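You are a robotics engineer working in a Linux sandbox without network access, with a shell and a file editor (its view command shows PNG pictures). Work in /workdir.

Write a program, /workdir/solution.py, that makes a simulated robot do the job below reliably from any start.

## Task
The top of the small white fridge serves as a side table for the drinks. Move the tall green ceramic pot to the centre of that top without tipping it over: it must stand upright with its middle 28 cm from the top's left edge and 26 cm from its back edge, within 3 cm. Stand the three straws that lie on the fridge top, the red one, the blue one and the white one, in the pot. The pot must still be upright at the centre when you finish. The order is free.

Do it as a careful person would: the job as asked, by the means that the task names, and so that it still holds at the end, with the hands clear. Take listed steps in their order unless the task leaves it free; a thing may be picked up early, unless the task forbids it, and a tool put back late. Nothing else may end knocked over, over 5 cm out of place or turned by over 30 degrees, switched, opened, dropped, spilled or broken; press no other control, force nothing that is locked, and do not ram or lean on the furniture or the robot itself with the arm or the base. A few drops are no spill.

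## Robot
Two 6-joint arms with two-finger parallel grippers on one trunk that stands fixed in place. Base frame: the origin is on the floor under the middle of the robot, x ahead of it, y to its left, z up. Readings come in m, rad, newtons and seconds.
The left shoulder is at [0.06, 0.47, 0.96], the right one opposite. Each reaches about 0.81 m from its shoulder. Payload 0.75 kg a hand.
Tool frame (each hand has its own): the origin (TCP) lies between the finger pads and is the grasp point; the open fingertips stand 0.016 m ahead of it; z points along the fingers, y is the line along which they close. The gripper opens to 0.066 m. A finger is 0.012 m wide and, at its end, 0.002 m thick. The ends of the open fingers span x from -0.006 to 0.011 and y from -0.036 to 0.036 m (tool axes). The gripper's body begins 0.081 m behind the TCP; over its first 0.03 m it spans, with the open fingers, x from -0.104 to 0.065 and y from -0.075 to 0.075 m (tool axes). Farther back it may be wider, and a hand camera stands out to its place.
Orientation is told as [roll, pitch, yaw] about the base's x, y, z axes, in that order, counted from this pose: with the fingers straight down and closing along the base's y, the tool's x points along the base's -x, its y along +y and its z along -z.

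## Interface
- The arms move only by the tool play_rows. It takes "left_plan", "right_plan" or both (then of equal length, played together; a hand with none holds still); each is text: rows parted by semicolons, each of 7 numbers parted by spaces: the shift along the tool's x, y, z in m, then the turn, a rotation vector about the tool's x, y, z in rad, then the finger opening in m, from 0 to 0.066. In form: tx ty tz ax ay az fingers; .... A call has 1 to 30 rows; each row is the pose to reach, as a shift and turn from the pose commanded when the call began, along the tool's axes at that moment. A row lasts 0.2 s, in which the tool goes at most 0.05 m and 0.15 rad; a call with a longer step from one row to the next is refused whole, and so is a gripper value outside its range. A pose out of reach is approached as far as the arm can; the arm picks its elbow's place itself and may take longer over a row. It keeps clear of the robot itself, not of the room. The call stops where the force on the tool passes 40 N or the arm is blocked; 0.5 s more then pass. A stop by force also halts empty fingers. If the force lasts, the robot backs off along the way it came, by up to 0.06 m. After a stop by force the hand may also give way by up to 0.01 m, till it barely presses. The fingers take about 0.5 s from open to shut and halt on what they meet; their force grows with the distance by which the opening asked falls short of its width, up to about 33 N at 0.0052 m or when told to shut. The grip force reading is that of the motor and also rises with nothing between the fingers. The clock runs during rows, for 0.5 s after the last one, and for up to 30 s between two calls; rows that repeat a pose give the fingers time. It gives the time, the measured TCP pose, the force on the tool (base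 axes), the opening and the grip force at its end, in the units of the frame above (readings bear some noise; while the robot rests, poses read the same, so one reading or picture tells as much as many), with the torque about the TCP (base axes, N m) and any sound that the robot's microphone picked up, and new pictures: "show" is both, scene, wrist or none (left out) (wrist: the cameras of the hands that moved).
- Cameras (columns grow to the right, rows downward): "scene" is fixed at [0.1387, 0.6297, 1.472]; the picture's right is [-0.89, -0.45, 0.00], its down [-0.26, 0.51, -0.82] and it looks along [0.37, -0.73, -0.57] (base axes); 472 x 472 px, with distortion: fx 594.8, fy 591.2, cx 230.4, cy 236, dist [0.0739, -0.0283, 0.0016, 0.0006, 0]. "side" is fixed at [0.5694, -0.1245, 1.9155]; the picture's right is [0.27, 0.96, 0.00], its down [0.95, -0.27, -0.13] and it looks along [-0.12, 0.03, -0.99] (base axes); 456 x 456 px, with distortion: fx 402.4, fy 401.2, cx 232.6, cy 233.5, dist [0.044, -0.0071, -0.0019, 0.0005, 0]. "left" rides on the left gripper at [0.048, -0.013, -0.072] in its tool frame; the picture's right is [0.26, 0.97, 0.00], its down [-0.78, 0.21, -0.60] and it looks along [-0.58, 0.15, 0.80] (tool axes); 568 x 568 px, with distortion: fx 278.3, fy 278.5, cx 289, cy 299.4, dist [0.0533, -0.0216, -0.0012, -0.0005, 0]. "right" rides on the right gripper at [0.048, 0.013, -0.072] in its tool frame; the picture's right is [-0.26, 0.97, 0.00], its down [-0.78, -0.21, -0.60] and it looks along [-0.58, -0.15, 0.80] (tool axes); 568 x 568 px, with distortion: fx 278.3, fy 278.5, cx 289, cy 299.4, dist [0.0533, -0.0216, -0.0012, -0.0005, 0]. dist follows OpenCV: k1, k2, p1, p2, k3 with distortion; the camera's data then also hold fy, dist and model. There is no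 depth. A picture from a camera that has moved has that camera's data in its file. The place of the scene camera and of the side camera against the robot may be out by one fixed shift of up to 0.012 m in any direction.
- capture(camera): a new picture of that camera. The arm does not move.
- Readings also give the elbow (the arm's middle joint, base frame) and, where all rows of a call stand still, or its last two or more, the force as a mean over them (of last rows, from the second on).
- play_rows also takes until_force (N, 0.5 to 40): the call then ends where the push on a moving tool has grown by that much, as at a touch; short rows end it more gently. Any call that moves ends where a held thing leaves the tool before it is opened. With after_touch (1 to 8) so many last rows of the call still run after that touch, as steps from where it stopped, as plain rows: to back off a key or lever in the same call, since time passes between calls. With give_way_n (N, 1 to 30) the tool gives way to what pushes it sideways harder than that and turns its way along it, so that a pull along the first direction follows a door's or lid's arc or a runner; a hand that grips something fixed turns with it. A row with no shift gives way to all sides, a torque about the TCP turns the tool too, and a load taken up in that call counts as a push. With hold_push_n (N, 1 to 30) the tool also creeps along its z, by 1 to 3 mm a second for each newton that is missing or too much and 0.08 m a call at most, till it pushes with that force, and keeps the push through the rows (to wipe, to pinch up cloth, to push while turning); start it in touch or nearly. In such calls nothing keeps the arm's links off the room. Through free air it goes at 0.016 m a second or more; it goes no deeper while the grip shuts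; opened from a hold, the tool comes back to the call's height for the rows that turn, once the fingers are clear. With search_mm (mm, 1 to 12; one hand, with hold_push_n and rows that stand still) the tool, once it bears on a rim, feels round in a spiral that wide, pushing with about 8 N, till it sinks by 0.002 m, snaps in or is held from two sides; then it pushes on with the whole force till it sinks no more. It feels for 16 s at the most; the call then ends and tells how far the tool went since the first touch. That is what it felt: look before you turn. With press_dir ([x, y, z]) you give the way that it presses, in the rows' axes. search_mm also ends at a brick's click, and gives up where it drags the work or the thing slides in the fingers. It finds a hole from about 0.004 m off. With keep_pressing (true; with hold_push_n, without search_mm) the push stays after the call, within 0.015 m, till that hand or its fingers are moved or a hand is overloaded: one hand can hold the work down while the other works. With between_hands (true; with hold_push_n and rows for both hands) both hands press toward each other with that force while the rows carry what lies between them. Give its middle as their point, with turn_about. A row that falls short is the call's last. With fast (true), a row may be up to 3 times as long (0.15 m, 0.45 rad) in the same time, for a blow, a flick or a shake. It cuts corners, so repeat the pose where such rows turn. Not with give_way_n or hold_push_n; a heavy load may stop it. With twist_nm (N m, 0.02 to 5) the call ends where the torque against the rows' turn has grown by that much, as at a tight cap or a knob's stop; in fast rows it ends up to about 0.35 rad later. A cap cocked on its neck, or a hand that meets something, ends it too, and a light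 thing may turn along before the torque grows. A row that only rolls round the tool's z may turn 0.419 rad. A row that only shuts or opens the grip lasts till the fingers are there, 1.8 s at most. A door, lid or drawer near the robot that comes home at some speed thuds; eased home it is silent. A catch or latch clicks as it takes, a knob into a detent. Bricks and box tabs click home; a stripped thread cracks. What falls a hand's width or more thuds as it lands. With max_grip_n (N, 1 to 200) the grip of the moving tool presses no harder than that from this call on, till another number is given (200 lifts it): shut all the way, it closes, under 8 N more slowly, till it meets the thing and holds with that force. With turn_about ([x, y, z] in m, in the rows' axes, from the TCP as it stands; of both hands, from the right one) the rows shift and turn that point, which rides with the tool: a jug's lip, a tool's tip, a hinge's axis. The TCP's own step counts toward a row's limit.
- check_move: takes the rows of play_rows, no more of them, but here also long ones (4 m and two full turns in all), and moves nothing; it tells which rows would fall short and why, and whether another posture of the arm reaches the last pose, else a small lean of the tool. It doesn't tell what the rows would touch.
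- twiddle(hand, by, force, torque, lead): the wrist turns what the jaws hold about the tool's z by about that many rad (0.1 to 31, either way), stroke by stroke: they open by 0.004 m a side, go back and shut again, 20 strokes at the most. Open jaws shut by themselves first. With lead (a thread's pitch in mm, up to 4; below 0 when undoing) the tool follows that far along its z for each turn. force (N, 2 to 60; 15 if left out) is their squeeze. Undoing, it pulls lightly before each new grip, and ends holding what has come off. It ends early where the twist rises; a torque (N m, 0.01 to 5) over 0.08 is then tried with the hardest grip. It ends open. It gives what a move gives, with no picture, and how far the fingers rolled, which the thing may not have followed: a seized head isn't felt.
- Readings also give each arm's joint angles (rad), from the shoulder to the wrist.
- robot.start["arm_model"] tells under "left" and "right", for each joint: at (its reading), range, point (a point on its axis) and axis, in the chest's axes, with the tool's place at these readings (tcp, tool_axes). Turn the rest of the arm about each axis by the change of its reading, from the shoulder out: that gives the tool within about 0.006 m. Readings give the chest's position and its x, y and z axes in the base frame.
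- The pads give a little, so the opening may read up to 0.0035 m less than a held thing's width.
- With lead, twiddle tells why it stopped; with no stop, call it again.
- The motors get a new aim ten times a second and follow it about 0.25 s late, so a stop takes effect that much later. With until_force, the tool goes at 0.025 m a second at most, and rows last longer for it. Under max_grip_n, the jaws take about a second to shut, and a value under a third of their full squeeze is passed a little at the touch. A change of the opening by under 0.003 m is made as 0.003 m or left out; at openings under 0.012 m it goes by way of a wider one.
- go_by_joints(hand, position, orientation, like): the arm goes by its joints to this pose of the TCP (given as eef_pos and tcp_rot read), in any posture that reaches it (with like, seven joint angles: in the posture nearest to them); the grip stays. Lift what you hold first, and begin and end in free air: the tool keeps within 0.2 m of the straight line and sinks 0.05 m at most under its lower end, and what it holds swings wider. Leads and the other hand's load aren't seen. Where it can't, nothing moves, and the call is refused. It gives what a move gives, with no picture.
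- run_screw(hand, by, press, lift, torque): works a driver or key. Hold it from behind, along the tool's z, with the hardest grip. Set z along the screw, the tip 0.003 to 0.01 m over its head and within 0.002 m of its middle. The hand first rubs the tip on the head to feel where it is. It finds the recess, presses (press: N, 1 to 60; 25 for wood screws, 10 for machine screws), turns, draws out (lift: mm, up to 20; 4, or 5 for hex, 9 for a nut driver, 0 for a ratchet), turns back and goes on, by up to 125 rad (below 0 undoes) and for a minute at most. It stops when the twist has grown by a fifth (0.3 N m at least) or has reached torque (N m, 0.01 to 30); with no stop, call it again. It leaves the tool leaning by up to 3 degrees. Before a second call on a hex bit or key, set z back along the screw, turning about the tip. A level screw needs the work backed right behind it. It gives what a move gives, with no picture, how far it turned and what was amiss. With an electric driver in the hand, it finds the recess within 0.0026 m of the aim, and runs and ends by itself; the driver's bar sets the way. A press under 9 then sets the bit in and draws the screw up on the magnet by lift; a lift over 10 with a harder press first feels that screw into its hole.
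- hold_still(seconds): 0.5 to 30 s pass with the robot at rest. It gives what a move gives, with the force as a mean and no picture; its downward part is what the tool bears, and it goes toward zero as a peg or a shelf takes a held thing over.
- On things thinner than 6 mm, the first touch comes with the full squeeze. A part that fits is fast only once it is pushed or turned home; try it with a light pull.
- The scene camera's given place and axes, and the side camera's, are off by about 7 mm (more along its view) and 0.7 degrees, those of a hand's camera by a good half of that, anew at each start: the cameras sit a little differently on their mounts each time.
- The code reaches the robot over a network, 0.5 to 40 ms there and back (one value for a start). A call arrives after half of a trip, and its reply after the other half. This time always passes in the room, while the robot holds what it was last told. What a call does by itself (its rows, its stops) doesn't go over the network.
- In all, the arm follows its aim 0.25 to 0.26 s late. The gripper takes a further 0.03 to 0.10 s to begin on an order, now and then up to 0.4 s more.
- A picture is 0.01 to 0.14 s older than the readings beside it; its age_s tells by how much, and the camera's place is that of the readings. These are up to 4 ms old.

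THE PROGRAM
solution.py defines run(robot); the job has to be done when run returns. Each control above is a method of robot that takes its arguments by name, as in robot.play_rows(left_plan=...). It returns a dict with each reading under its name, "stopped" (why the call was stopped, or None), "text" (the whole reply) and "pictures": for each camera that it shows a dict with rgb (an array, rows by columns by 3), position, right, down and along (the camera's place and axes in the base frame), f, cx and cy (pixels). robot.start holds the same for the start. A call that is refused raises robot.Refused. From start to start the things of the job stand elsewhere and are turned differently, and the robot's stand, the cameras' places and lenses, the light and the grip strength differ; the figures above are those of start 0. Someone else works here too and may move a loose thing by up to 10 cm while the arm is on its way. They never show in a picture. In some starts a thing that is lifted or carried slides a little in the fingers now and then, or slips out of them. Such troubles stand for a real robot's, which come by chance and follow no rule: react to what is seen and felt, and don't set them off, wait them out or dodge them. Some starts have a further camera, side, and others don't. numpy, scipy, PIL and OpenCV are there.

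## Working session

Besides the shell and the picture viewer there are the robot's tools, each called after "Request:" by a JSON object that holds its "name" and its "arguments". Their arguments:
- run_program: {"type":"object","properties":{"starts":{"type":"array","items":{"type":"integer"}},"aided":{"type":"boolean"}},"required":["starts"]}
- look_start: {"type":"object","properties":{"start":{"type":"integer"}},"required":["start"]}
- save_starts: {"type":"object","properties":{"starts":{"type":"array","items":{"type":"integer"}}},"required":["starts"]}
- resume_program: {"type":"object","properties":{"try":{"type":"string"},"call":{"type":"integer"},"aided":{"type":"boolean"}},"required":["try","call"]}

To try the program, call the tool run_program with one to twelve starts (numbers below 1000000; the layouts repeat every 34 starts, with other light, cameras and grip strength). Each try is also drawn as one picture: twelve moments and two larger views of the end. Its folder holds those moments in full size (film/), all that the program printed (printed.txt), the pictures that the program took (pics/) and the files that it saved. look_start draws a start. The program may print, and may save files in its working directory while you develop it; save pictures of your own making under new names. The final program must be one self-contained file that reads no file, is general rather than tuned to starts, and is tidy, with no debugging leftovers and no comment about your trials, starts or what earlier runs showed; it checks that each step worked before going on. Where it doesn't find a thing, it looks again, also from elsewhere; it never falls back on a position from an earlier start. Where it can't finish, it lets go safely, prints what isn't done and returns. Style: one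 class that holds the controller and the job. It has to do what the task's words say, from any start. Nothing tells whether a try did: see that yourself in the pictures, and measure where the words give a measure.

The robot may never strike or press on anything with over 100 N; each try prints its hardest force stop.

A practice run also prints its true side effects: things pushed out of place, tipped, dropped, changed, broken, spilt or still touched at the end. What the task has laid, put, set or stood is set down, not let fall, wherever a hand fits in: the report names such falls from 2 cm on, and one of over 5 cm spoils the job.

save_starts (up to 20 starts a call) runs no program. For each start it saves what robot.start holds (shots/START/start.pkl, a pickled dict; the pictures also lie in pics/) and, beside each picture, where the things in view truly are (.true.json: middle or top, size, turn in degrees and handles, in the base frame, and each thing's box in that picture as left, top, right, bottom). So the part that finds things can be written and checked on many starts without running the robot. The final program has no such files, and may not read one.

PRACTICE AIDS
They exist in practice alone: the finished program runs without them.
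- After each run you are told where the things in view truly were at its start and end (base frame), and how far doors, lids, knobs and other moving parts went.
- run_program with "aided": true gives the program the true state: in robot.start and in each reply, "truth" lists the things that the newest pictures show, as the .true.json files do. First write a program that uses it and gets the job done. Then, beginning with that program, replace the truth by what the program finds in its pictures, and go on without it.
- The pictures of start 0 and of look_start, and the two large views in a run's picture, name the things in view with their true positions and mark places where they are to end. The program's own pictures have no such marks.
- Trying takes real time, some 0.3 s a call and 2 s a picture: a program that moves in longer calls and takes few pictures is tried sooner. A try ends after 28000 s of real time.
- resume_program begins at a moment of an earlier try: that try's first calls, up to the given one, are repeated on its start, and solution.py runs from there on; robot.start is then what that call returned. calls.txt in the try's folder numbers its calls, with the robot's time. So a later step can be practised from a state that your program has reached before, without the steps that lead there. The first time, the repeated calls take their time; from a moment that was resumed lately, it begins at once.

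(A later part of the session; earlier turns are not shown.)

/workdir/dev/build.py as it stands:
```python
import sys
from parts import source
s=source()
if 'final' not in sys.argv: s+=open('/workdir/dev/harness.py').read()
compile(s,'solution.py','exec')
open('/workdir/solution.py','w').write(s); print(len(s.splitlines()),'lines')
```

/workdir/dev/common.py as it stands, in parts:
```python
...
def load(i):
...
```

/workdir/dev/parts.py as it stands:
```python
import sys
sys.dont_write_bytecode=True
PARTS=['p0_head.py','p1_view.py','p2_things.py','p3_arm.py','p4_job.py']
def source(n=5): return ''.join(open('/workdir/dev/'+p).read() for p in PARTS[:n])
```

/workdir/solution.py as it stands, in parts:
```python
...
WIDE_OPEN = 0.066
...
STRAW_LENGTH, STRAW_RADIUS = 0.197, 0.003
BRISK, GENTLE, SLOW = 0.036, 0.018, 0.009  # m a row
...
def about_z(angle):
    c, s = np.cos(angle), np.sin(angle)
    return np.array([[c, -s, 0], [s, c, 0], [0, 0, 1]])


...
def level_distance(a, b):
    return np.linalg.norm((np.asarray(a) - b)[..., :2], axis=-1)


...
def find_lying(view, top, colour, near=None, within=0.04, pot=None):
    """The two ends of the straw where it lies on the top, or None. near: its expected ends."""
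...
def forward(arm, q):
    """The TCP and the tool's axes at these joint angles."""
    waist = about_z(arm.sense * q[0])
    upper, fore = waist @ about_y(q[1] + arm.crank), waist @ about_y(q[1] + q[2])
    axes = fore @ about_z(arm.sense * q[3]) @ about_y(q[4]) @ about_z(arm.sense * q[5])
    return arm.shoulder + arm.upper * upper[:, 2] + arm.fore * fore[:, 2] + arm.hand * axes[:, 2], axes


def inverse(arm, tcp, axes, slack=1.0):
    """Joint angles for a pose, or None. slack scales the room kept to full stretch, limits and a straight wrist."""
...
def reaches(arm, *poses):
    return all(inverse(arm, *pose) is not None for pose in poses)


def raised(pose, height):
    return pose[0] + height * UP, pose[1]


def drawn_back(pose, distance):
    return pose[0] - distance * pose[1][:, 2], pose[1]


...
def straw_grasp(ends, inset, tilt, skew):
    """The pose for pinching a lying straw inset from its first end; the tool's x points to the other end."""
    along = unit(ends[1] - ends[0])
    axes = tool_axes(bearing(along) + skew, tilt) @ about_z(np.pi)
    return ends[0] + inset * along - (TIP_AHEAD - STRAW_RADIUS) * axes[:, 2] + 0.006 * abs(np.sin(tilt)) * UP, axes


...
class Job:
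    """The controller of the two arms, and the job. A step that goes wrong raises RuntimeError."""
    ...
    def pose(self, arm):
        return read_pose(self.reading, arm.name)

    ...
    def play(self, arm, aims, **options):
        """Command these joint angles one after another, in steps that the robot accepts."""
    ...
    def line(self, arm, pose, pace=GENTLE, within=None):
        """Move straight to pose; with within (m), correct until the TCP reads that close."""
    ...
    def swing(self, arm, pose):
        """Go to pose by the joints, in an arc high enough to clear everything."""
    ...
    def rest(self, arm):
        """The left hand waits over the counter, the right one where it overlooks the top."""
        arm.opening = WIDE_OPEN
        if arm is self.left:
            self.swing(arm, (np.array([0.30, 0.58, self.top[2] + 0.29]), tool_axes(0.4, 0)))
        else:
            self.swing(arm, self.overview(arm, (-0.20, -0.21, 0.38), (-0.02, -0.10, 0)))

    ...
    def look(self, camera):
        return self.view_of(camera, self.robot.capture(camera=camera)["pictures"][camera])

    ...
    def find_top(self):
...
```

```bash
cd /workdir/dev; cat > exp6.py <<'E'

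def _run(self):
    self.find_top(); arm=self.right; out=[]; D=[]
    T=self.robot.start['truth']; self.pot=np.array(next(t['centre'] for t in T if t['name']=='straw cup'))+[0,0,.047]
    def order(*ws,**k):
        t=self.reading['t']; r=self.robot.play_rows(right_plan=';'.join('0 0 0 0 0 0 %.5f'%(w*1e-3) for w in ws),**k); self.reading=r; arm.opening=ws[-1]*1e-3
        p=self.pose(arm)[0]; S=[s for s in r['truth'] if s['name']=='straw']
        s=min(S,key=lambda s:abs(s['centre'][1]-p[1])) if S else None
        return dict(a=ws[-1],w=r['right_grip_width']*1e3,f=r['right_grasp_force'],stop=r['stopped'],dt=r['t']-t,z=p[2]*1e3-860,y=p[1]*1e3,flat=bool(s and s['centre'][2]<.8525 and s['foot_top_z'][0]<.8495),s=s)
    self.rest(self.left); self.rest(self.right)
    for k in range(3): order(*[14,5.5]*8)
    def down(step): self.play(arm,[inverse(arm,*raised(forward(arm,arm.aim),-step),slack=0)]); return self.pose(arm)[0][2]
    for (colour,rel),par in zip((('white',(-.002,-.23)),('blue',(-.022,-.16)),('red',(-.022,-.09))),PARS):
        c=self.top[:3]+[*rel,.003]; ends=c+np.outer([-.5,.5],[STRAW_LENGTH,0,0])
        style=next((.04,t,k) for t,k in ((.12,0),(.15,0),(.2,0),(.3,-.1)) if k or reaches(arm,straw_grasp(ends,.04,t,k),drawn_back(straw_grasp(ends,.04,t,k),.1)))
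        arm.opening = WIDE_OPEN
        self.swing(arm, drawn_back(straw_grasp(ends, *style), 0.10))
        for distance in (0.035, 0.012):
            seen = find_lying(self.look(arm.name), self.top, colour, ends, 0.04 if distance > 0.02 else 0.02, self.pot)
            if seen is not None and level_distance(seen.mean(0),ends.mean(0))<.03: ends=seen
            grasp = straw_grasp(ends, *style)
            arm.opening = 0.045 if distance > 0.02 else 0.03
            self.line(arm, raised(grasp, distance), within=0.003)
        zs=[self.pose(arm)[0][2]]
        while len(zs)<40:
            zs.append(down(.003 if zs[-1]>.872 else .001))
            if len(zs)>3 and zs[-1]<.8685 and zs[-3]-zs[-1]<.0005: break
        rows=protocol(self,arm,order,down,par); D.append((colour,par,zs[-1],rows))
        f=lambda d:'%.1f>%.1f/%.1f dt%.1f z%.1f%s'%(d['a'],d['w'],d['f'],d['dt'],d['z'],'!' if d['stop'] else '')
        out.append('%s %s n=%d held=%d %s %s'%(colour,par,len(rows),sum(d['f']>.9 and d['w']<5.8 for d in rows),'FLAT' if rows[-1]['flat'] else 'ok',' | '.join(map(f,rows[-3:])) if rows[-1]['flat'] else ''))
        order(20,max_grip_n=200)
        self.line(arm, drawn_back(raised(self.pose(arm), 0.03), 0.07))
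    print('\n'.join(out)); _pk.dump(D,open('cyc.pkl','wb'))
Job.run=_run
E
cat > pr1.py <<'E'
def protocol(self,arm,order,down,par):
    A,W,k=par; rows=[order(20)]
    for n in range(80):
        rows.append(order(W))
        if rows[-1]['flat']: break
        rows.append(order(A,**k))
        if rows[-1]['flat']: break
    return rows
PARS=((6.2,14,{}),(5.9,14,{}),(5.9,14,dict(max_grip_n=2)))
E
python3 -B build.py; cat exp6.py pr1.py >> ../solution.py
```

```text
992 lines
```

Request:
{"name": "run_program", "arguments": {"starts": [16,1,5,2,12], "aided": true}}

```text
start 16: the program ran to its end; ended at 423 s after 379 calls; force stops 0; side effects: long straw broken; picture: runs/017_start16/film.png
truly, at the start (base frame, m): straw cup middle [0.574, 0.108, 0.898], turned -101.0 degrees; fridge top top [0.6, -0.01, 0.85], turned -90.0 degrees; straw middle [0.578, -0.1, 0.853], turned -90.0 degrees; straw cup top [0.574, 0.108, 0.859], turned -101.0 degrees; straw middle [0.578, -0.17, 0.853], turned -90.0 degrees; straw middle [0.598, -0.24, 0.853], turned -90.0 degrees; sponge middle [0.402, 0.621, 0.926]; dish brush middle [0.38, 0.46, 0.93], turned -85.0 degrees; dish cloth middle [0.572, 0.488, 0.911], its own corners [[0.445, 0.606, 0.913], [0.452, 0.369, 0.911], [0.692, 0.375, 0.911], [0.684, 0.612, 0.911]], 100% lying open
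truly, at the end (base frame, m): straw cup middle [0.574, 0.108, 0.898], turned -101.0 degrees; fridge top top [0.6, -0.01, 0.85], turned -90.0 degrees; straw middle [0.584, -0.1, 0.853], turned -91.0 degrees; straw cup top [0.574, 0.108, 0.859], turned -101.0 degrees; straw middle [0.578, -0.162, 0.852], turned -89.0 degrees; straw middle [0.598, -0.233, 0.853], turned -96.0 degrees; sponge middle [0.402, 0.621, 0.926]; dish brush middle [0.38, 0.46, 0.93], turned -85.0 degrees; dish cloth middle [0.572, 0.488, 0.911], its own corners [[0.445, 0.606, 0.913], [0.452, 0.369, 0.911], [0.692, 0.375, 0.911], [0.684, 0.612, 0.911]], 100% lying open
white (6.2, 14, {}) n=161 held=6 ok 
blue (5.9, 14, {}) n=3 held=0 FLAT 20.0>20.0/1.5 dt0.9 z7.3 | 14.0>14.2/0.2 dt0.9 z7.1 | 5.9>5.9/0.0 dt1.5 z6.9
red (5.9, 14, {'max_grip_n': 2}) n=161 held=12 ok 
calls 379 t 423.1

start 1: the program ran to its end; ended at 534 s after 535 calls; force stops 0; side effects: none; picture: runs/017_start1/film.png
truly, at the start (base frame, m): straw cup middle [0.411, -0.057, 0.898], turned 155.0 degrees; fridge top top [0.6, -0.06, 0.85], turned -90.0 degrees; straw middle [0.578, -0.15, 0.853], turned -90.0 degrees; straw cup top [0.411, -0.057, 0.859], turned 155.0 degrees; straw middle [0.578, -0.22, 0.853], turned -90.0 degrees; straw middle [0.598, -0.29, 0.853], turned -90.0 degrees; dish brush middle [0.38, 0.41, 0.93], turned -85.0 degrees
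truly, at the end (base frame, m): straw cup middle [0.411, -0.057, 0.898], turned 155.0 degrees; fridge top top [0.6, -0.06, 0.85], turned -90.0 degrees; straw middle [0.576, -0.149, 0.853], turned 91.0 degrees; straw cup top [0.411, -0.057, 0.859], turned 155.0 degrees; straw middle [0.578, -0.221, 0.853], turned 91.0 degrees; straw middle [0.597, -0.295, 0.853], turned 85.0 degrees; dish brush middle [0.38, 0.41, 0.93], turned -85.0 degrees; dish cloth middle [0.572, 0.438, 0.911], its own corners [[0.444, 0.556, 0.913], [0.452, 0.319, 0.911], [0.692, 0.325, 0.911], [0.684, 0.562, 0.911]], 100% lying open
white (6.2, 14, {}) n=161 held=1 ok 
blue (5.9, 14, {}) n=161 held=8 ok 
red (5.9, 14, {'max_grip_n': 2}) n=161 held=20 ok 
calls 535 t 533.5

start 5: the program ran to its end; ended at 416 s after 379 calls; force stops 0; side effects: long straw broken; picture: runs/017_start5/film.png
truly, at the start (base frame, m): straw cup middle [0.592, 0.115, 0.898], turned -171.0 degrees; fridge top top [0.6, -0.06, 0.85], turned -90.0 degrees; straw middle [0.578, -0.15, 0.853], turned -90.0 degrees; straw cup top [0.592, 0.115, 0.859], turned -171.0 degrees; straw middle [0.578, -0.22, 0.853], turned -90.0 degrees; straw middle [0.598, -0.29, 0.853], turned -90.0 degrees; sponge middle [0.402, 0.571, 0.926]; dish brush middle [0.38, 0.41, 0.93], turned -85.0 degrees; dish cloth middle [0.572, 0.438, 0.911], its own corners [[0.444, 0.556, 0.913], [0.452, 0.319, 0.911], [0.692, 0.325, 0.911], [0.684, 0.562, 0.911]], 100% lying open
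truly, at the end (base frame, m): straw cup middle [0.592, 0.115, 0.898], turned -171.0 degrees; fridge top top [0.6, -0.06, 0.85], turned -90.0 degrees; straw middle [0.578, -0.142, 0.852], turned -87.0 degrees; straw cup top [0.592, 0.115, 0.859], turned -171.0 degrees; straw middle [0.585, -0.184, 0.853], turned 97.0 degrees; straw middle [0.596, -0.27, 0.853], turned -89.0 degrees; sponge middle [0.402, 0.571, 0.926]; dish brush middle [0.38, 0.41, 0.93], turned -85.0 degrees; dish cloth middle [0.572, 0.438, 0.911], its own corners [[0.444, 0.556, 0.913], [0.452, 0.319, 0.911], [0.692, 0.325, 0.911], [0.684, 0.562, 0.911]], 100% lying open
white (6.2, 14, {}) n=161 held=8 ok 
blue (5.9, 14, {}) n=161 held=19 ok 
red (5.9, 14, {'max_grip_n': 2}) n=3 held=0 FLAT 20.0>20.2/0.2 dt1.0 z7.6 | 14.0>14.3/0.0 dt0.7 z7.4 | 5.9>5.3/0.1 dt1.8 z7.4
calls 379 t 416.4

start 2: the program ran to its end; ended at 371 s after 395 calls; force stops 0; side effects: none; picture: runs/017_start2/film.png
truly, at the start (base frame, m): straw cup middle [0.541, -0.004, 0.898], turned -81.0 degrees; fridge top top [0.6, -0.06, 0.85], turned -90.0 degrees; straw middle [0.578, -0.15, 0.853], turned -90.0 degrees; straw cup top [0.541, -0.004, 0.859], turned -81.0 degrees; straw middle [0.578, -0.22, 0.853], turned -90.0 degrees; straw middle [0.598, -0.29, 0.853], turned -90.0 degrees; sponge middle [0.402, 0.571, 0.926]; dish brush middle [0.38, 0.41, 0.93], turned -85.0 degrees; dish cloth middle [0.572, 0.438, 0.911], its own corners [[0.445, 0.556, 0.913], [0.452, 0.319, 0.911], [0.692, 0.325, 0.911], [0.684, 0.562, 0.911]], 100% lying open
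truly, at the end (base frame, m): straw cup middle [0.541, -0.004, 0.898], turned -81.0 degrees; fridge top top [0.6, -0.06, 0.85], turned -90.0 degrees; straw middle [0.579, -0.144, 0.852], turned -89.0 degrees; straw cup top [0.541, -0.004, 0.859], turned -81.0 degrees; straw middle [0.577, -0.214, 0.853], turned -89.0 degrees; straw middle [0.599, -0.28, 0.853], turned -90.0 degrees; sponge middle [0.402, 0.571, 0.926]; dish brush middle [0.38, 0.41, 0.93], turned -85.0 degrees; dish cloth middle [0.572, 0.438, 0.911], its own corners [[0.445, 0.556, 0.913], [0.452, 0.319, 0.911], [0.692, 0.325, 0.911], [0.684, 0.562, 0.911]], 100% lying open
white (6.2, 14, {}) n=161 held=0 ok 
blue (5.9, 14, {}) n=161 held=6 ok 
red (5.9, 14, {'max_grip_n': 2}) n=5 held=1 FLAT 5.9>5.5/2.3 dt1.1 z6.3 | 14.0>14.2/0.0 dt0.9 z6.3 | 5.9>6.4/0.1 dt1.7 z6.4
calls 395 t 371.4

start 12: the program ran to its end; ended at 408 s after 387 calls; force stops 0; side effects: none; picture: runs/017_start12/film.png
truly, at the start (base frame, m): straw cup middle [0.411, -0.034, 0.898], turned -81.0 degrees; fridge top top [0.6, -0.16, 0.85], turned -90.0 degrees; straw middle [0.578, -0.25, 0.853], turned -90.0 degrees; straw cup top [0.411, -0.034, 0.859], turned -81.0 degrees; straw middle [0.578, -0.32, 0.853], turned -90.0 degrees; straw middle [0.598, -0.39, 0.853], turned -90.0 degrees; dish brush middle [0.38, 0.31, 0.93], turned -85.0 degrees
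truly, at the end (base frame, m): straw cup middle [0.411, -0.034, 0.898], turned -81.0 degrees; fridge top top [0.6, -0.16, 0.85], turned -90.0 degrees; straw middle [0.579, -0.252, 0.852], turned -90.0 degrees; straw cup top [0.411, -0.034, 0.859], turned -81.0 degrees; straw middle [0.581, -0.326, 0.853], turned -91.0 degrees; straw middle [0.594, -0.392, 0.853], turned -91.0 degrees; sponge middle [0.402, 0.471, 0.926]; dish brush middle [0.38, 0.31, 0.93], turned -85.0 degrees; dish cloth middle [0.572, 0.338, 0.911], its own corners [[0.444, 0.456, 0.913], [0.452, 0.219, 0.911], [0.692, 0.225, 0.911], [0.684, 0.462, 0.911]], 100% lying open
white (6.2, 14, {}) n=161 held=2 ok 
blue (5.9, 14, {}) n=161 held=14 ok 
red (5.9, 14, {'max_grip_n': 2}) n=5 held=0 FLAT 5.9>14.7/1.8 dt5.6 z5.8 | 14.0>15.0/0.1 dt1.7 z6.0 | 5.9>6.4/0.1 dt1.4 z6.1
calls 387 t 408.4
```

```bash
cd /workdir/dev; cat > cy.py <<'E'
import pickle,sys,glob,numpy as np
for f in sorted(glob.glob(f'/workdir/runs/{sys.argv[1]}_*/cyc.pkl')):
    for colour,par,z0,rows in pickle.load(open(f,'rb')):
        n=int(sys.argv[2])
        print(f[18:26],colour[0],'z0 %.1f'%(z0*1e3-860),' '.join('%s%.1f/%.1f(%.1f z%.1f y%+.1f s%+.0f)'%('*' if d['flat'] else '',d['w'],d['f'],d['dt'],d['z'],d['y']-rows[0]['y'],1e3*(d['s']['centre'][1]-rows[0]['s']['centre'][1])) for d in rows[:n]))
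E
python3 -B cy.py 017 5; python3 -B - <<'E'
import pickle,glob,numpy as np
R=[]
for f in sorted(glob.glob('/workdir/runs/017_*/cyc.pkl')):
    for colour,par,z0,rows in pickle.load(open(f,'rb')):
        R+=[(bool(par[2]),d['w'],d['f'],d['dt']) for d in rows[6:] if d['a']<7]
R=np.array(R)
for cap in (0,1):
  for lo,hi in ((4,5.05),(5.05,5.35),(5.35,5.65),(5.65,5.95),(5.95,6.3),(6.3,9)):
    x=R[(R[:,0]==cap)&(R[:,1]>lo)&(R[:,1]<=hi)]
    if len(x): print(cap,lo,hi,len(x),'F',np.percentile(x[:,2],[0,10,50,90,100]),'dt',np.histogram(x[:,3],[0,1.05,1.25,1.45,2,99])[0])
E
```

```text
start1/c w z0 7.1 19.5/0.0(0.9 z7.0 y+0.0 s+0) 13.8/0.1(0.9 z7.0 y+1.4 s+2) 6.0/1.4(1.0 z6.7 y+2.8 s+4) 13.8/0.0(0.9 z6.8 y+0.0 s+4) 6.0/1.4(0.9 z6.8 y+0.4 s+1)
start1/c b z0 7.6 20.5/0.2(0.9 z7.5 y+0.0 s+0) 13.8/1.3(0.9 z7.3 y+0.9 s+0) 6.0/1.0(1.0 z7.1 y+1.3 s+5) 13.8/0.1(0.9 z7.3 y-1.3 s+5) 6.0/0.7(0.9 z6.9 y-0.3 s+3)
start1/c r z0 7.9 20.0/1.4(0.9 z7.7 y+0.0 s+0) 14.3/0.8(0.9 z7.6 y+0.9 s+1) 10.7/1.0(5.5 z7.5 y+1.6 s+3) 13.5/0.1(1.3 z7.6 y+0.4 s+3) 6.5/1.1(2.3 z7.4 y+0.9 s+4)
start12/ w z0 6.2 20.2/1.3(0.9 z5.9 y+0.0 s+0) 14.7/2.0(0.8 z5.7 y-1.5 s+0) 6.1/1.5(0.9 z5.9 y-2.8 s-3) 13.4/0.1(1.8 z6.0 y-1.7 s-5) 5.4/1.1(1.0 z5.9 y-1.8 s-4)
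start12/ b z0 6.0 20.5/1.2(1.0 z5.9 y+0.0 s+0) 14.1/2.3(0.7 z6.1 y-0.6 s+0) 7.0/2.3(0.9 z5.8 y-1.9 s-3) 13.4/0.0(1.8 z5.8 y-1.5 s-4) 5.4/1.6(1.0 z5.9 y-2.2 s-6)
start12/ r z0 6.2 20.5/1.2(0.9 z5.9 y+0.0 s+0) 15.0/2.4(0.9 z5.8 y-1.0 s+0) 14.7/1.8(5.6 z5.8 y-1.2 s+0) 15.0/0.1(1.7 z6.0 y-1.2 s+0) *6.4/0.1(1.4 z6.1 y-1.4 s-2)
start16/ w z0 6.9 19.6/0.1(0.9 z6.6 y+0.0 s+0) 13.7/0.7(0.9 z6.7 y+1.9 s+1) 6.1/2.4(1.0 z6.7 y+3.0 s+4) 13.9/0.0(1.1 z6.8 y+3.0 s+4) 5.8/1.0(0.9 z6.8 y+3.3 s+4)
start16/ b z0 7.2 20.0/1.5(0.9 z7.3 y+0.0 s+0) 14.2/0.2(0.9 z7.1 y+0.2 s+2) *5.9/0.0(1.5 z6.9 y+0.4 s+8)
start16/ r z0 6.6 19.8/1.1(1.0 z6.8 y+0.0 s+0) 14.0/1.1(0.7 z6.7 y+0.5 s+4) 5.6/1.2(2.3 z6.4 y+1.3 s+9) 14.2/0.0(1.3 z6.5 y+1.0 s+9) 6.5/0.0(1.0 z7.0 y+1.0 s+9)
start2/c w z0 6.7 20.3/0.3(1.0 z6.5 y+0.0 s+0) 15.4/3.2(0.9 z6.5 y+0.1 s+1) 7.8/3.1(0.7 z6.5 y+0.0 s+4) 13.3/0.1(0.9 z6.6 y+0.8 s+4) 7.5/3.0(0.9 z6.5 y-1.1 s+3)
start2/c b z0 6.4 20.6/1.6(1.0 z6.5 y+0.0 s+0) 14.2/1.0(0.9 z6.3 y+0.9 s+3) 7.2/1.3(0.9 z6.4 y+1.8 s+6) 13.9/0.0(0.7 z6.3 y-0.6 s+6) 6.4/1.2(0.9 z6.3 y+1.5 s+9)
start2/c r z0 6.6 19.7/0.3(0.7 z6.4 y+0.0 s+0) 13.9/1.3(0.9 z6.3 y+0.9 s+0) 5.5/2.3(1.1 z6.3 y+2.1 s+6) 14.2/0.0(0.9 z6.3 y+0.2 s+6) *6.4/0.1(1.7 z6.4 y+0.8 s+6)
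start5/c w z0 6.3 20.5/0.2(0.9 z6.3 y+0.0 s+0) 14.5/0.6(1.0 z6.1 y+2.1 s+6) 7.6/1.7(0.9 z6.2 y+3.9 s+7) 14.0/0.1(1.3 z6.3 y+3.8 s+7) 6.2/0.0(1.0 z6.4 y+3.8 s+11)
start5/c b z0 6.4 20.7/1.5(1.2 z6.3 y+0.0 s+0) 14.3/1.8(0.9 z6.3 y-0.3 s+0) 6.9/1.7(0.9 z6.3 y-1.0 s+2) 13.8/0.0(1.8 z6.4 y-0.3 s+2) 5.5/0.8(0.9 z6.4 y-0.4 s+4)
start5/c r z0 8.1 20.2/0.2(1.0 z7.6 y+0.0 s+0) 14.3/0.0(0.7 z7.4 y+0.1 s+0) *5.3/0.1(1.8 z7.4 y+0.3 s+8)
0 5.05 5.35 28 F [0.1  0.44 1.   1.26 1.6 ] dt [27  1  0  0  0]
0 5.35 5.65 88 F [0.1 0.3 0.9 1.6 2.3] dt [85  2  1  0  0]
0 5.65 5.95 137 F [0.  0.  0.5 1.4 2.1] dt [137   0   0   0   0]
0 5.95 6.3 209 F [0.  0.  0.1 0.9 2.8] dt [207   2   0   0   0]
0 6.3 9 240 F [0.  0.  0.1 1.7 3.8] dt [239   1   0   0   0]
1 4 5.05 6 F [0.6  0.75 1.05 1.35 1.6 ] dt [1 5 0 0 0]
1 5.05 5.35 32 F [0.2  0.61 1.2  1.79 2.1 ] dt [12 20  0  0  0]
1 5.35 5.65 31 F [0.  0.  0.4 1.2 2.2] dt [ 7  4 15  5  0]
1 5.65 5.95 20 F [0.   0.   0.1  0.84 1.2 ] dt [11  2  4  3  0]
1 5.95 6.3 34 F [0.  0.  0.1 0.2 1.3] dt [ 1  6 14 13  0]
1 6.3 9 33 F [0.  0.  0.  0.1 0.1] dt [ 6  1  8 18  0]
```

```bash
cd /workdir/dev; python3 -B - <<'E'
import pickle,glob,numpy as np,cv2
for f in sorted(glob.glob('/workdir/runs/017_*/cyc.pkl')):
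    R=[]
    for colour,par,z0,rows in pickle.load(open(f,'rb')):
        if par[2]: continue
        for p,d in zip(rows[1::2],rows[2::2]):
            R.append((p['w'],d['a'],d['w'],d['f'],p['f']))
    R=np.array(R); pred=R[:,1]-1+((2*R[:,0]-(R[:,1]-1))%2)
    for k in (6.3,3,2):
        L=R[:,2]-R[:,3]/k; e=(L-pred+1)%2-1
        print(f[18:26],k,len(R),'err',np.percentile(e,[1,10,50,90,99]).round(2),'L-a',np.percentile(L-R[:,1],[0,2,50,98,100]).round(2))
E
ls ../runs/017_start2/film | head -20
```

```text
start1/c 6.3 160 err [-0.62 -0.52 -0.1   0.29  0.45] L-a [-1.03 -0.87 -0.2   0.78  0.8 ]
start1/c 3 160 err [-0.63 -0.54 -0.15  0.23  0.4 ] L-a [-1.1  -1.06 -0.22  0.77  0.8 ]
start1/c 2 160 err [-0.65 -0.6  -0.25  0.15  0.35] L-a [-1.3  -1.2  -0.25  0.75  0.8 ]
start12/ 6.3 160 err [-0.29 -0.13 -0.1   0.42  0.79] L-a [-1.02 -0.78 -0.12  0.8   0.8 ]
start12/ 3 160 err [-0.35 -0.17 -0.1   0.2   0.55] L-a [-1.27 -1.09 -0.13  0.79  0.8 ]
start12/ 2 160 err [-0.45 -0.25 -0.1   0.2   0.45] L-a [-1.5  -1.35 -0.15  0.79  0.8 ]
start16/ 6.3 81 err [-0.36 -0.2   0.    0.28  0.33] L-a [-0.87 -0.79 -0.3   0.99  1.  ]
start16/ 3 81 err [-0.47 -0.23 -0.1   0.2   0.31] L-a [-1.17 -1.   -0.3   0.98  1.  ]
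start16/ 2 81 err [-0.61 -0.4  -0.15  0.1   0.3 ] L-a [-1.45 -1.24 -0.3   0.97  1.  ]
start2/c 6.3 160 err [-0.22 -0.02  0.28  0.57  0.83] L-a [-0.77 -0.7   0.29  1.27  1.46]
start2/c 3 160 err [-0.43 -0.23  0.07  0.33  0.48] L-a [-1.17 -1.03  0.05  1.03  1.1 ]
start2/c 2 160 err [-0.8  -0.5  -0.15  0.16  0.34] L-a [-1.55 -1.44 -0.15  0.99  1.  ]
start5/c 6.3 160 err [-0.41 -0.22  0.    0.2   0.36] L-a [-0.95 -0.91 -0.21  1.    1.2 ]
start5/c 3 160 err [-0.45 -0.27 -0.1   0.2   0.31] L-a [-1.23 -1.13 -0.22  1.    1.2 ]
start5/c 2 160 err [-0.67 -0.45 -0.15  0.2   0.3 ] L-a [-1.5  -1.39 -0.23  1.    1.2 ]
00_0s.png
01_25s.png
02_48s.png
03_70s.png
04_91s.png
05_114s.png
06_134s.png
07_168s.png
08_208s.png
09_256s.png
10_316s.png
11_371s.png
```

View /workdir/runs/017_start2/film.png

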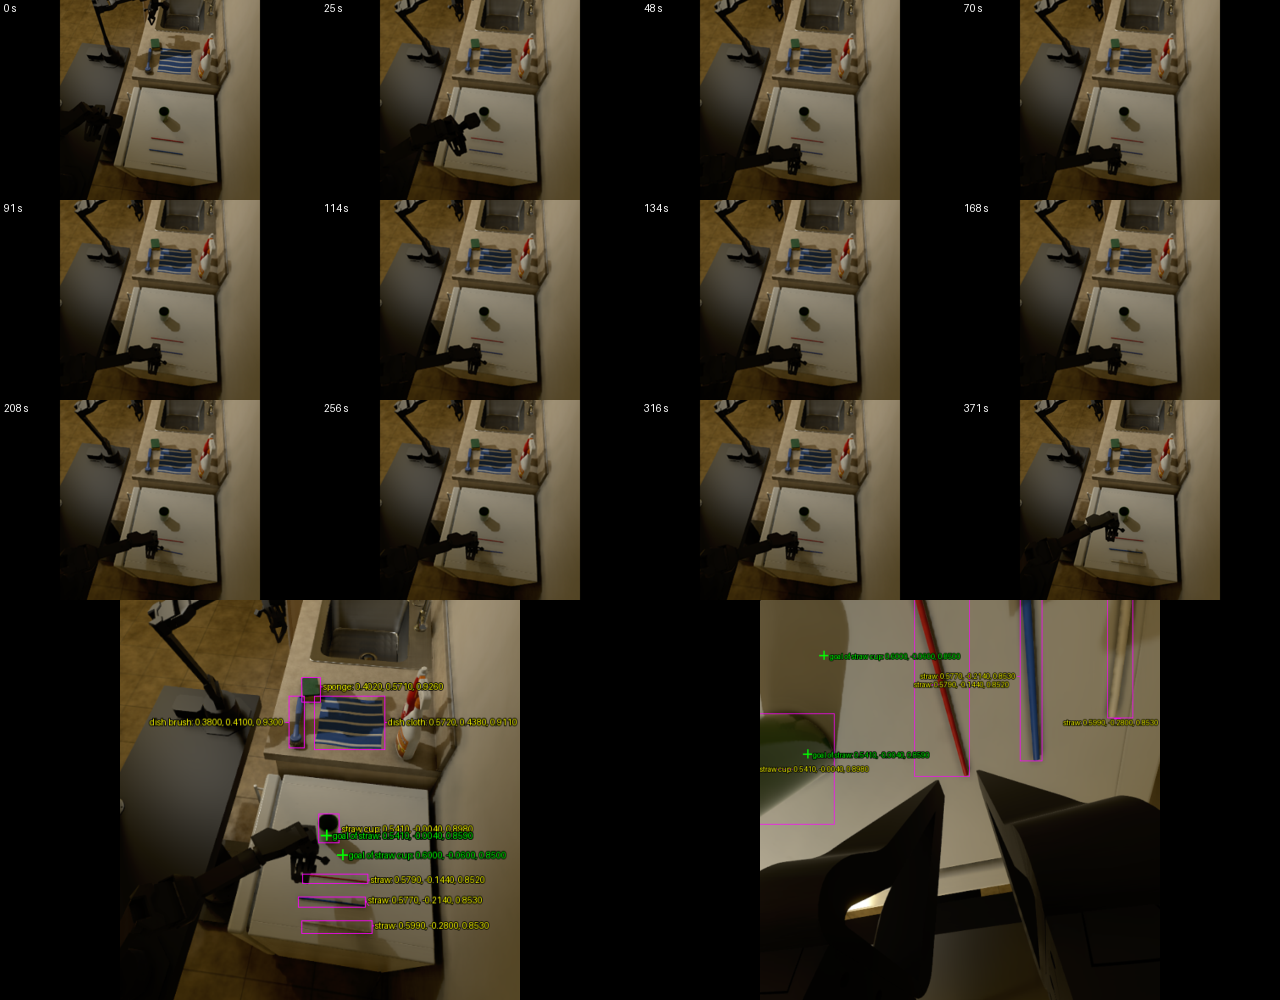

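```bash
cd /workdir/dev; cat > pr2.py <<'E'
def protocol(self,arm,order,down,par):
    rng=np.random.default_rng(int(abs(self.pose(arm)[0][1])*1e6)); rows=[]; notes=[]
    for trial in range(7):
        if trial:
            p=self.pose(arm); yaw=np.radians(7)*(1 if trial%2 else -1)*rng.uniform(.5,1)
            if trial==1: base=p
            g=(np.r_[p[0][:2],base[0][2]]+[0,rng.uniform(-.003,.003),0],about_z(yaw*(.7 if trial==1 else 1))@p[1])
            self.line(arm,raised(p,.02)); self.line(arm,raised(g,.022)); self.line(arm,raised(g,.010),within=.003)
            zs=[self.pose(arm)[0][2]]
            while len(zs)<40:
                zs.append(down(.003 if zs[-1]>.872 else .001))
                if len(zs)>3 and zs[-1]<.8685 and zs[-3]-zs[-1]<.0005: break
        narrowest=14; n0=len(rows); rows.append(order(20)); yaw0=rows[-1]['s']['yaw']
        for n in range(60):
            floor=min(5.05+.4*(narrowest-5.4),narrowest-.35) if par else 4.9
            d=order(14,floor+1); rows.append(d); narrowest=min(narrowest,d['w'])
            if d['flat'] or d['f']>=.7 and d['w']-d['f']/6.3<=5.4: break
        if d['flat']: break
        p=self.pose(arm); dyaw=(d['s']['yaw']-yaw0+90)%180-90
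        try: self.line(arm,raised(p,.025),SLOW); e=order(d['a']); r=self.robot.hold_still(seconds=15); self.reading=r; e2=order(d['a'])
        except RuntimeError as err: notes.append('STOP'); e=e2=order(d['a'])
        notes.append('n%d %+.0f %.1f/%.1f>%.1f/%.1f t%d>%d'%(n+1,dyaw,d['w'],d['f'],e2['w'],e2['f'],e['s']['tilt'],e2['s']['tilt'])+('' if e2['s']['centre'][2]>.856 else ' LOST'))
        self.line(arm,raised(p,.004),SLOW); rows.append(order(30))
        if rows[-1]['flat']: break
    print(' ; '.join(notes))
    return rows
PARS=(1,1,1)
E
python3 -B build.py; cat exp6.py pr2.py >> ../solution.py
```

```text
992 lines
```

Request:
{"name": "run_program", "arguments": {"starts": [16,1,5,12], "aided": true}}

```text
start 16: the program ran to its end; ended at 1033 s after 693 calls; force stops 1, the hardest at 48 N; side effects: none; picture: runs/018_start16/film.png
truly, at the start (base frame, m): straw cup middle [0.574, 0.108, 0.898], turned -101.0 degrees; fridge top top [0.6, -0.01, 0.85], turned -90.0 degrees; straw middle [0.578, -0.1, 0.853], turned -90.0 degrees; straw cup top [0.574, 0.108, 0.859], turned -101.0 degrees; straw middle [0.578, -0.17, 0.853], turned -90.0 degrees; straw middle [0.598, -0.24, 0.853], turned -90.0 degrees; sponge middle [0.402, 0.621, 0.926]; dish brush middle [0.38, 0.46, 0.93], turned -85.0 degrees; dish cloth middle [0.572, 0.488, 0.911], its own corners [[0.445, 0.606, 0.913], [0.452, 0.369, 0.911], [0.692, 0.375, 0.911], [0.684, 0.612, 0.911]], 100% lying open
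truly, at the end (base frame, m): straw cup middle [0.574, 0.108, 0.898], turned -101.0 degrees; fridge top top [0.6, -0.01, 0.85], turned -90.0 degrees; straw middle [0.578, -0.1, 0.853], turned -90.0 degrees; straw cup top [0.574, 0.108, 0.859], turned -101.0 degrees; straw middle [0.574, -0.145, 0.853], turned -81.0 degrees; straw middle [0.597, -0.246, 0.853], turned 82.0 degrees; sponge middle [0.402, 0.621, 0.926]; dish brush middle [0.38, 0.46, 0.93], turned -85.0 degrees; dish cloth middle [0.572, 0.488, 0.911], its own corners [[0.445, 0.606, 0.913], [0.452, 0.369, 0.911], [0.692, 0.375, 0.911], [0.684, 0.612, 0.911]], 100% lying open
n60 -5 5.9/0.0>5.9/0.1 t90>90 ; n14 +5 5.6/1.5>5.6/1.3 t90>89 ; n60 -6 5.6/0.7>5.6/0.8 t90>89 ; n60 +5 6.1/0.1>6.1/0.0 t90>90 LOST ; n29 +3 5.4/0.8>5.4/1.0 t89>89 ; n40 +5 5.6/1.3>5.6/1.0 t90>89 ; n25 -4 5.6/1.3>5.6/0.9 t89>89
Traceback (most recent call last):
  File "solution.py", line 987, in run
    _plain_run(rec)
    ~~~~~~~~~~^^^^^
  File "solution.py", line 924, in run
    Job(robot).run()
    ~~~~~~~~~~~~~~^^
  File "solution.py", line 1020, in _run
    rows=protocol(self,arm,order,down,par); D.append((colour,par,zs[-1],rows))
  File "solution.py", line 1037, in protocol
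    zs.append(down(.003 if zs[-1]>.872 else .001))
              ~~~~^^^^^^^^^^^^^^^^^^^^^^^^^^^^^^^
  File "solution.py", line 1004, in down
    def down(step): self.play(arm,[inverse(arm,*raised(forward(arm,arm.aim),-step),slack=0)]); return self.pose(arm)[0][2]
                    ~~~~~~~~~^^^^^^^^^^^^^^^^^^^^^^^^^^^^^^^^^^^^^^^^^^^^^^^^^^^^^^^^^^^^^^^^
  File "solution.py", line 585, in play
    raise RuntimeError(f"the {arm.name} arm was stopped: {self.reading['stopped']}")
RuntimeError: the right arm was stopped: stopped in row 1 (right hand): the force on the tool passed its limit at 48 N (the readings are from after the stop); the commanded pose is now the measured one
calls 693 t 1032.8

start 1: the program ran to its end; ended at 1391 s after 977 calls; force stops 0; side effects: none; picture: runs/018_start1/film.png
truly, at the start (base frame, m): straw cup middle [0.411, -0.057, 0.898], turned 155.0 degrees; fridge top top [0.6, -0.06, 0.85], turned -90.0 degrees; straw middle [0.578, -0.15, 0.853], turned -90.0 degrees; straw cup top [0.411, -0.057, 0.859], turned 155.0 degrees; straw middle [0.578, -0.22, 0.853], turned -90.0 degrees; straw middle [0.598, -0.29, 0.853], turned -90.0 degrees; dish brush middle [0.38, 0.41, 0.93], turned -85.0 degrees
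truly, at the end (base frame, m): straw cup middle [0.411, -0.057, 0.898], turned 155.0 degrees; fridge top top [0.6, -0.06, 0.85], turned -90.0 degrees; straw middle [0.576, -0.148, 0.853], turned 83.0 degrees; straw cup top [0.411, -0.057, 0.859], turned 155.0 degrees; straw middle [0.574, -0.232, 0.853], turned 91.0 degrees; straw middle [0.6, -0.285, 0.853], turned -94.0 degrees; dish brush middle [0.38, 0.41, 0.93], turned -85.0 degrees; dish cloth middle [0.572, 0.438, 0.911], its own corners [[0.444, 0.556, 0.913], [0.452, 0.319, 0.911], [0.692, 0.325, 0.911], [0.684, 0.562, 0.911]], 100% lying open
n32 -2 5.2/0.8>5.5/1.0 t90>89 ; n22 +4 5.5/0.7>5.5/1.2 t90>89 ; n19 -5 5.5/0.8>5.7/0.7 t90>89 ; n60 +7 6.0/0.0>6.0/0.1 t90>89 ; n44 -5 5.5/1.3>5.5/1.3 t90>89 ; n13 +4 5.5/1.0>5.5/1.1 t90>89 ; n35 -6 5.5/1.0>5.7/0.8 t90>89
n10 +2 5.5/0.7>5.5/0.7 t90>90 ; n23 +7 5.5/0.7>5.5/1.2 t90>89 ; n12 -7 5.5/0.7>5.7/0.3 t90>90 ; n24 +8 5.5/1.0>5.7/2.1 t90>89 ; n17 -4 5.5/0.8>5.5/1.2 t90>89 ; n24 +5 5.2/0.9>5.5/1.5 t90>90 ; n11 -4 5.5/1.0>5.7/1.0 t90>89
n34 +0 5.5/0.8>5.5/1.0 t90>90 ; n20 +3 5.5/1.1>5.5/0.6 t90>90 ; n28 -4 5.5/1.4>5.5/1.1 t90>90 ; n30 +3 5.5/1.4>5.5/0.3 t90>90 ; n49 -6 5.5/2.0>5.2/1.0 t90>89 ; n18 +4 5.5/1.2>5.5/0.9 t90>89 ; n26 -7 5.5/0.7>5.7/0.7 t90>89
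white 1 n=239 held=14 ok 
blue 1 n=135 held=2 ok 
red 1 n=219 held=10 ok 
calls 977 t 1390.9

start 5: the program ran to its end; ended at 1234 s after 762 calls; force stops 0; side effects: none; picture: runs/018_start5/film.png
truly, at the start (base frame, m): straw cup middle [0.592, 0.115, 0.898], turned -171.0 degrees; fridge top top [0.6, -0.06, 0.85], turned -90.0 degrees; straw middle [0.578, -0.15, 0.853], turned -90.0 degrees; straw cup top [0.592, 0.115, 0.859], turned -171.0 degrees; straw middle [0.578, -0.22, 0.853], turned -90.0 degrees; straw middle [0.598, -0.29, 0.853], turned -90.0 degrees; sponge middle [0.402, 0.571, 0.926]; dish brush middle [0.38, 0.41, 0.93], turned -85.0 degrees; dish cloth middle [0.572, 0.438, 0.911], its own corners [[0.444, 0.556, 0.913], [0.452, 0.319, 0.911], [0.692, 0.325, 0.911], [0.684, 0.562, 0.911]], 100% lying open
truly, at the end (base frame, m): straw cup middle [0.592, 0.115, 0.898], turned -171.0 degrees; fridge top top [0.6, -0.06, 0.85], turned -90.0 degrees; straw middle [0.577, -0.132, 0.853], turned -92.0 degrees; straw cup top [0.592, 0.115, 0.859], turned -171.0 degrees; straw middle [0.579, -0.231, 0.853], turned -92.0 degrees; straw middle [0.598, -0.286, 0.853], turned -91.0 degrees; sponge middle [0.402, 0.571, 0.926]; dish brush middle [0.38, 0.41, 0.93], turned -85.0 degrees; dish cloth middle [0.572, 0.438, 0.911], its own corners [[0.444, 0.556, 0.913], [0.452, 0.319, 0.911], [0.692, 0.325, 0.911], [0.684, 0.562, 0.911]], 100% lying open
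n26 +0 5.5/1.0>5.5/0.7 t90>89 ; n8 +4 5.5/0.7>5.5/0.4 t90>89 ; n6 -5 5.5/1.1>5.5/0.6 t90>89 ; n17 +5 5.5/0.7>5.5/0.0 t90>89 ; n18 -5 5.5/1.0>5.5/0.8 t89>89 ; n22 +5 5.5/1.0>5.5/0.9 t90>89 ; n11 -6 5.5/1.1>5.5/0.6 t90>89
n25 +1 5.5/0.9>5.5/1.0 t90>90 ; n12 +3 5.5/0.8>5.5/0.9 t90>89 ; n5 -6 5.5/0.8>5.5/0.6 t90>89 ; n12 +6 5.3/1.0>5.3/0.8 t89>89 ; n7 -4 5.5/0.7>5.5/0.9 t90>89 ; n25 +5 5.5/1.4>5.5/0.1 t90>89 ; n13 -6 5.5/0.7>5.5/0.9 t90>89
n16 +1 5.5/0.8>5.5/1.2 t90>89 ; n20 +4 5.5/0.9>5.5/1.1 t90>90 ; n47 -6 5.3/1.4>5.3/1.4 t90>89 ; n23 +4 5.5/1.2>5.5/1.1 t90>90 ; n10 -3 5.5/1.1>5.5/0.3 t90>90 ; n27 +5 5.5/1.5>5.5/1.2 t89>89 ; n5 -5 5.5/1.0>5.5/1.2 t90>89
white 1 n=122 held=5 ok 
blue 1 n=113 held=2 ok 
red 1 n=162 held=6 ok 
calls 762 t 1233.7

start 12: the program ran to its end; ended at 1495 s after 965 calls; force stops 0; side effects: long straw broken; picture: runs/018_start12/film.png
truly, at the start (base frame, m): straw cup middle [0.411, -0.034, 0.898], turned -81.0 degrees; fridge top top [0.6, -0.16, 0.85], turned -90.0 degrees; straw middle [0.578, -0.25, 0.853], turned -90.0 degrees; straw cup top [0.411, -0.034, 0.859], turned -81.0 degrees; straw middle [0.578, -0.32, 0.853], turned -90.0 degrees; straw middle [0.598, -0.39, 0.853], turned -90.0 degrees; dish brush middle [0.38, 0.31, 0.93], turned -85.0 degrees
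truly, at the end (base frame, m): straw cup middle [0.411, -0.034, 0.898], turned -81.0 degrees; fridge top top [0.6, -0.16, 0.85], turned -90.0 degrees; straw middle [0.573, -0.263, 0.852], turned -94.0 degrees; straw cup top [0.411, -0.034, 0.859], turned -81.0 degrees; straw middle [0.563, -0.35, 0.853], turned 85.0 degrees; straw middle [0.595, -0.389, 0.853], turned 90.0 degrees; sponge middle [0.402, 0.471, 0.926]; dish brush middle [0.38, 0.31, 0.93], turned -85.0 degrees; dish cloth middle [0.572, 0.338, 0.911], its own corners [[0.444, 0.456, 0.913], [0.452, 0.219, 0.911], [0.692, 0.225, 0.911], [0.684, 0.462, 0.911]], 100% lying open
n34 +0 5.4/1.2>5.4/0.5 t91>90 ; n35 +2 5.4/0.8>5.4/1.3 t90>90 ; n60 -3 6.4/0.0>6.4/0.1 t90>90 LOST ; n3 +10 3.8/11.8>7.0/0.1 t90>90 LOST ; n20 -5 5.4/0.8>5.4/0.5 t90>89 ; n25 +5 5.4/0.7>5.4/0.6 t90>89 ; n60 -7 5.4/0.1>5.4/0.1 t90>90 LOST
n41 +1 5.4/0.9>5.4/1.1 t90>90 ; n26 +3 5.4/1.1>5.4/0.9 t90>89 ; n24 -7 5.4/0.9>5.4/0.7 t90>89 ; n60 +5 6.1/0.1>6.1/0.1 t90>90 LOST ; n60 -6 7.0/0.1>7.0/0.1 t90>90 LOST ; n48 +6 5.4/1.2>5.4/1.0 t89>89 ; n44 -7 5.4/1.0>5.4/0.6 t89>89
n30 -1 5.4/0.9>5.4/1.4 t90>89 ; n38 +3 5.4/0.9>5.4/1.1 t90>90
white 1 n=251 held=2 ok 
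blue 1 n=317 held=3 ok 
red 1 n=77 held=0 FLAT 8.0>7.7/0.1 dt1.6 z6.2 | 7.0>7.4/0.1 dt2.1 z6.1 | 6.8>6.4/0.0 dt1.9 z6.1
calls 965 t 1494.5
```

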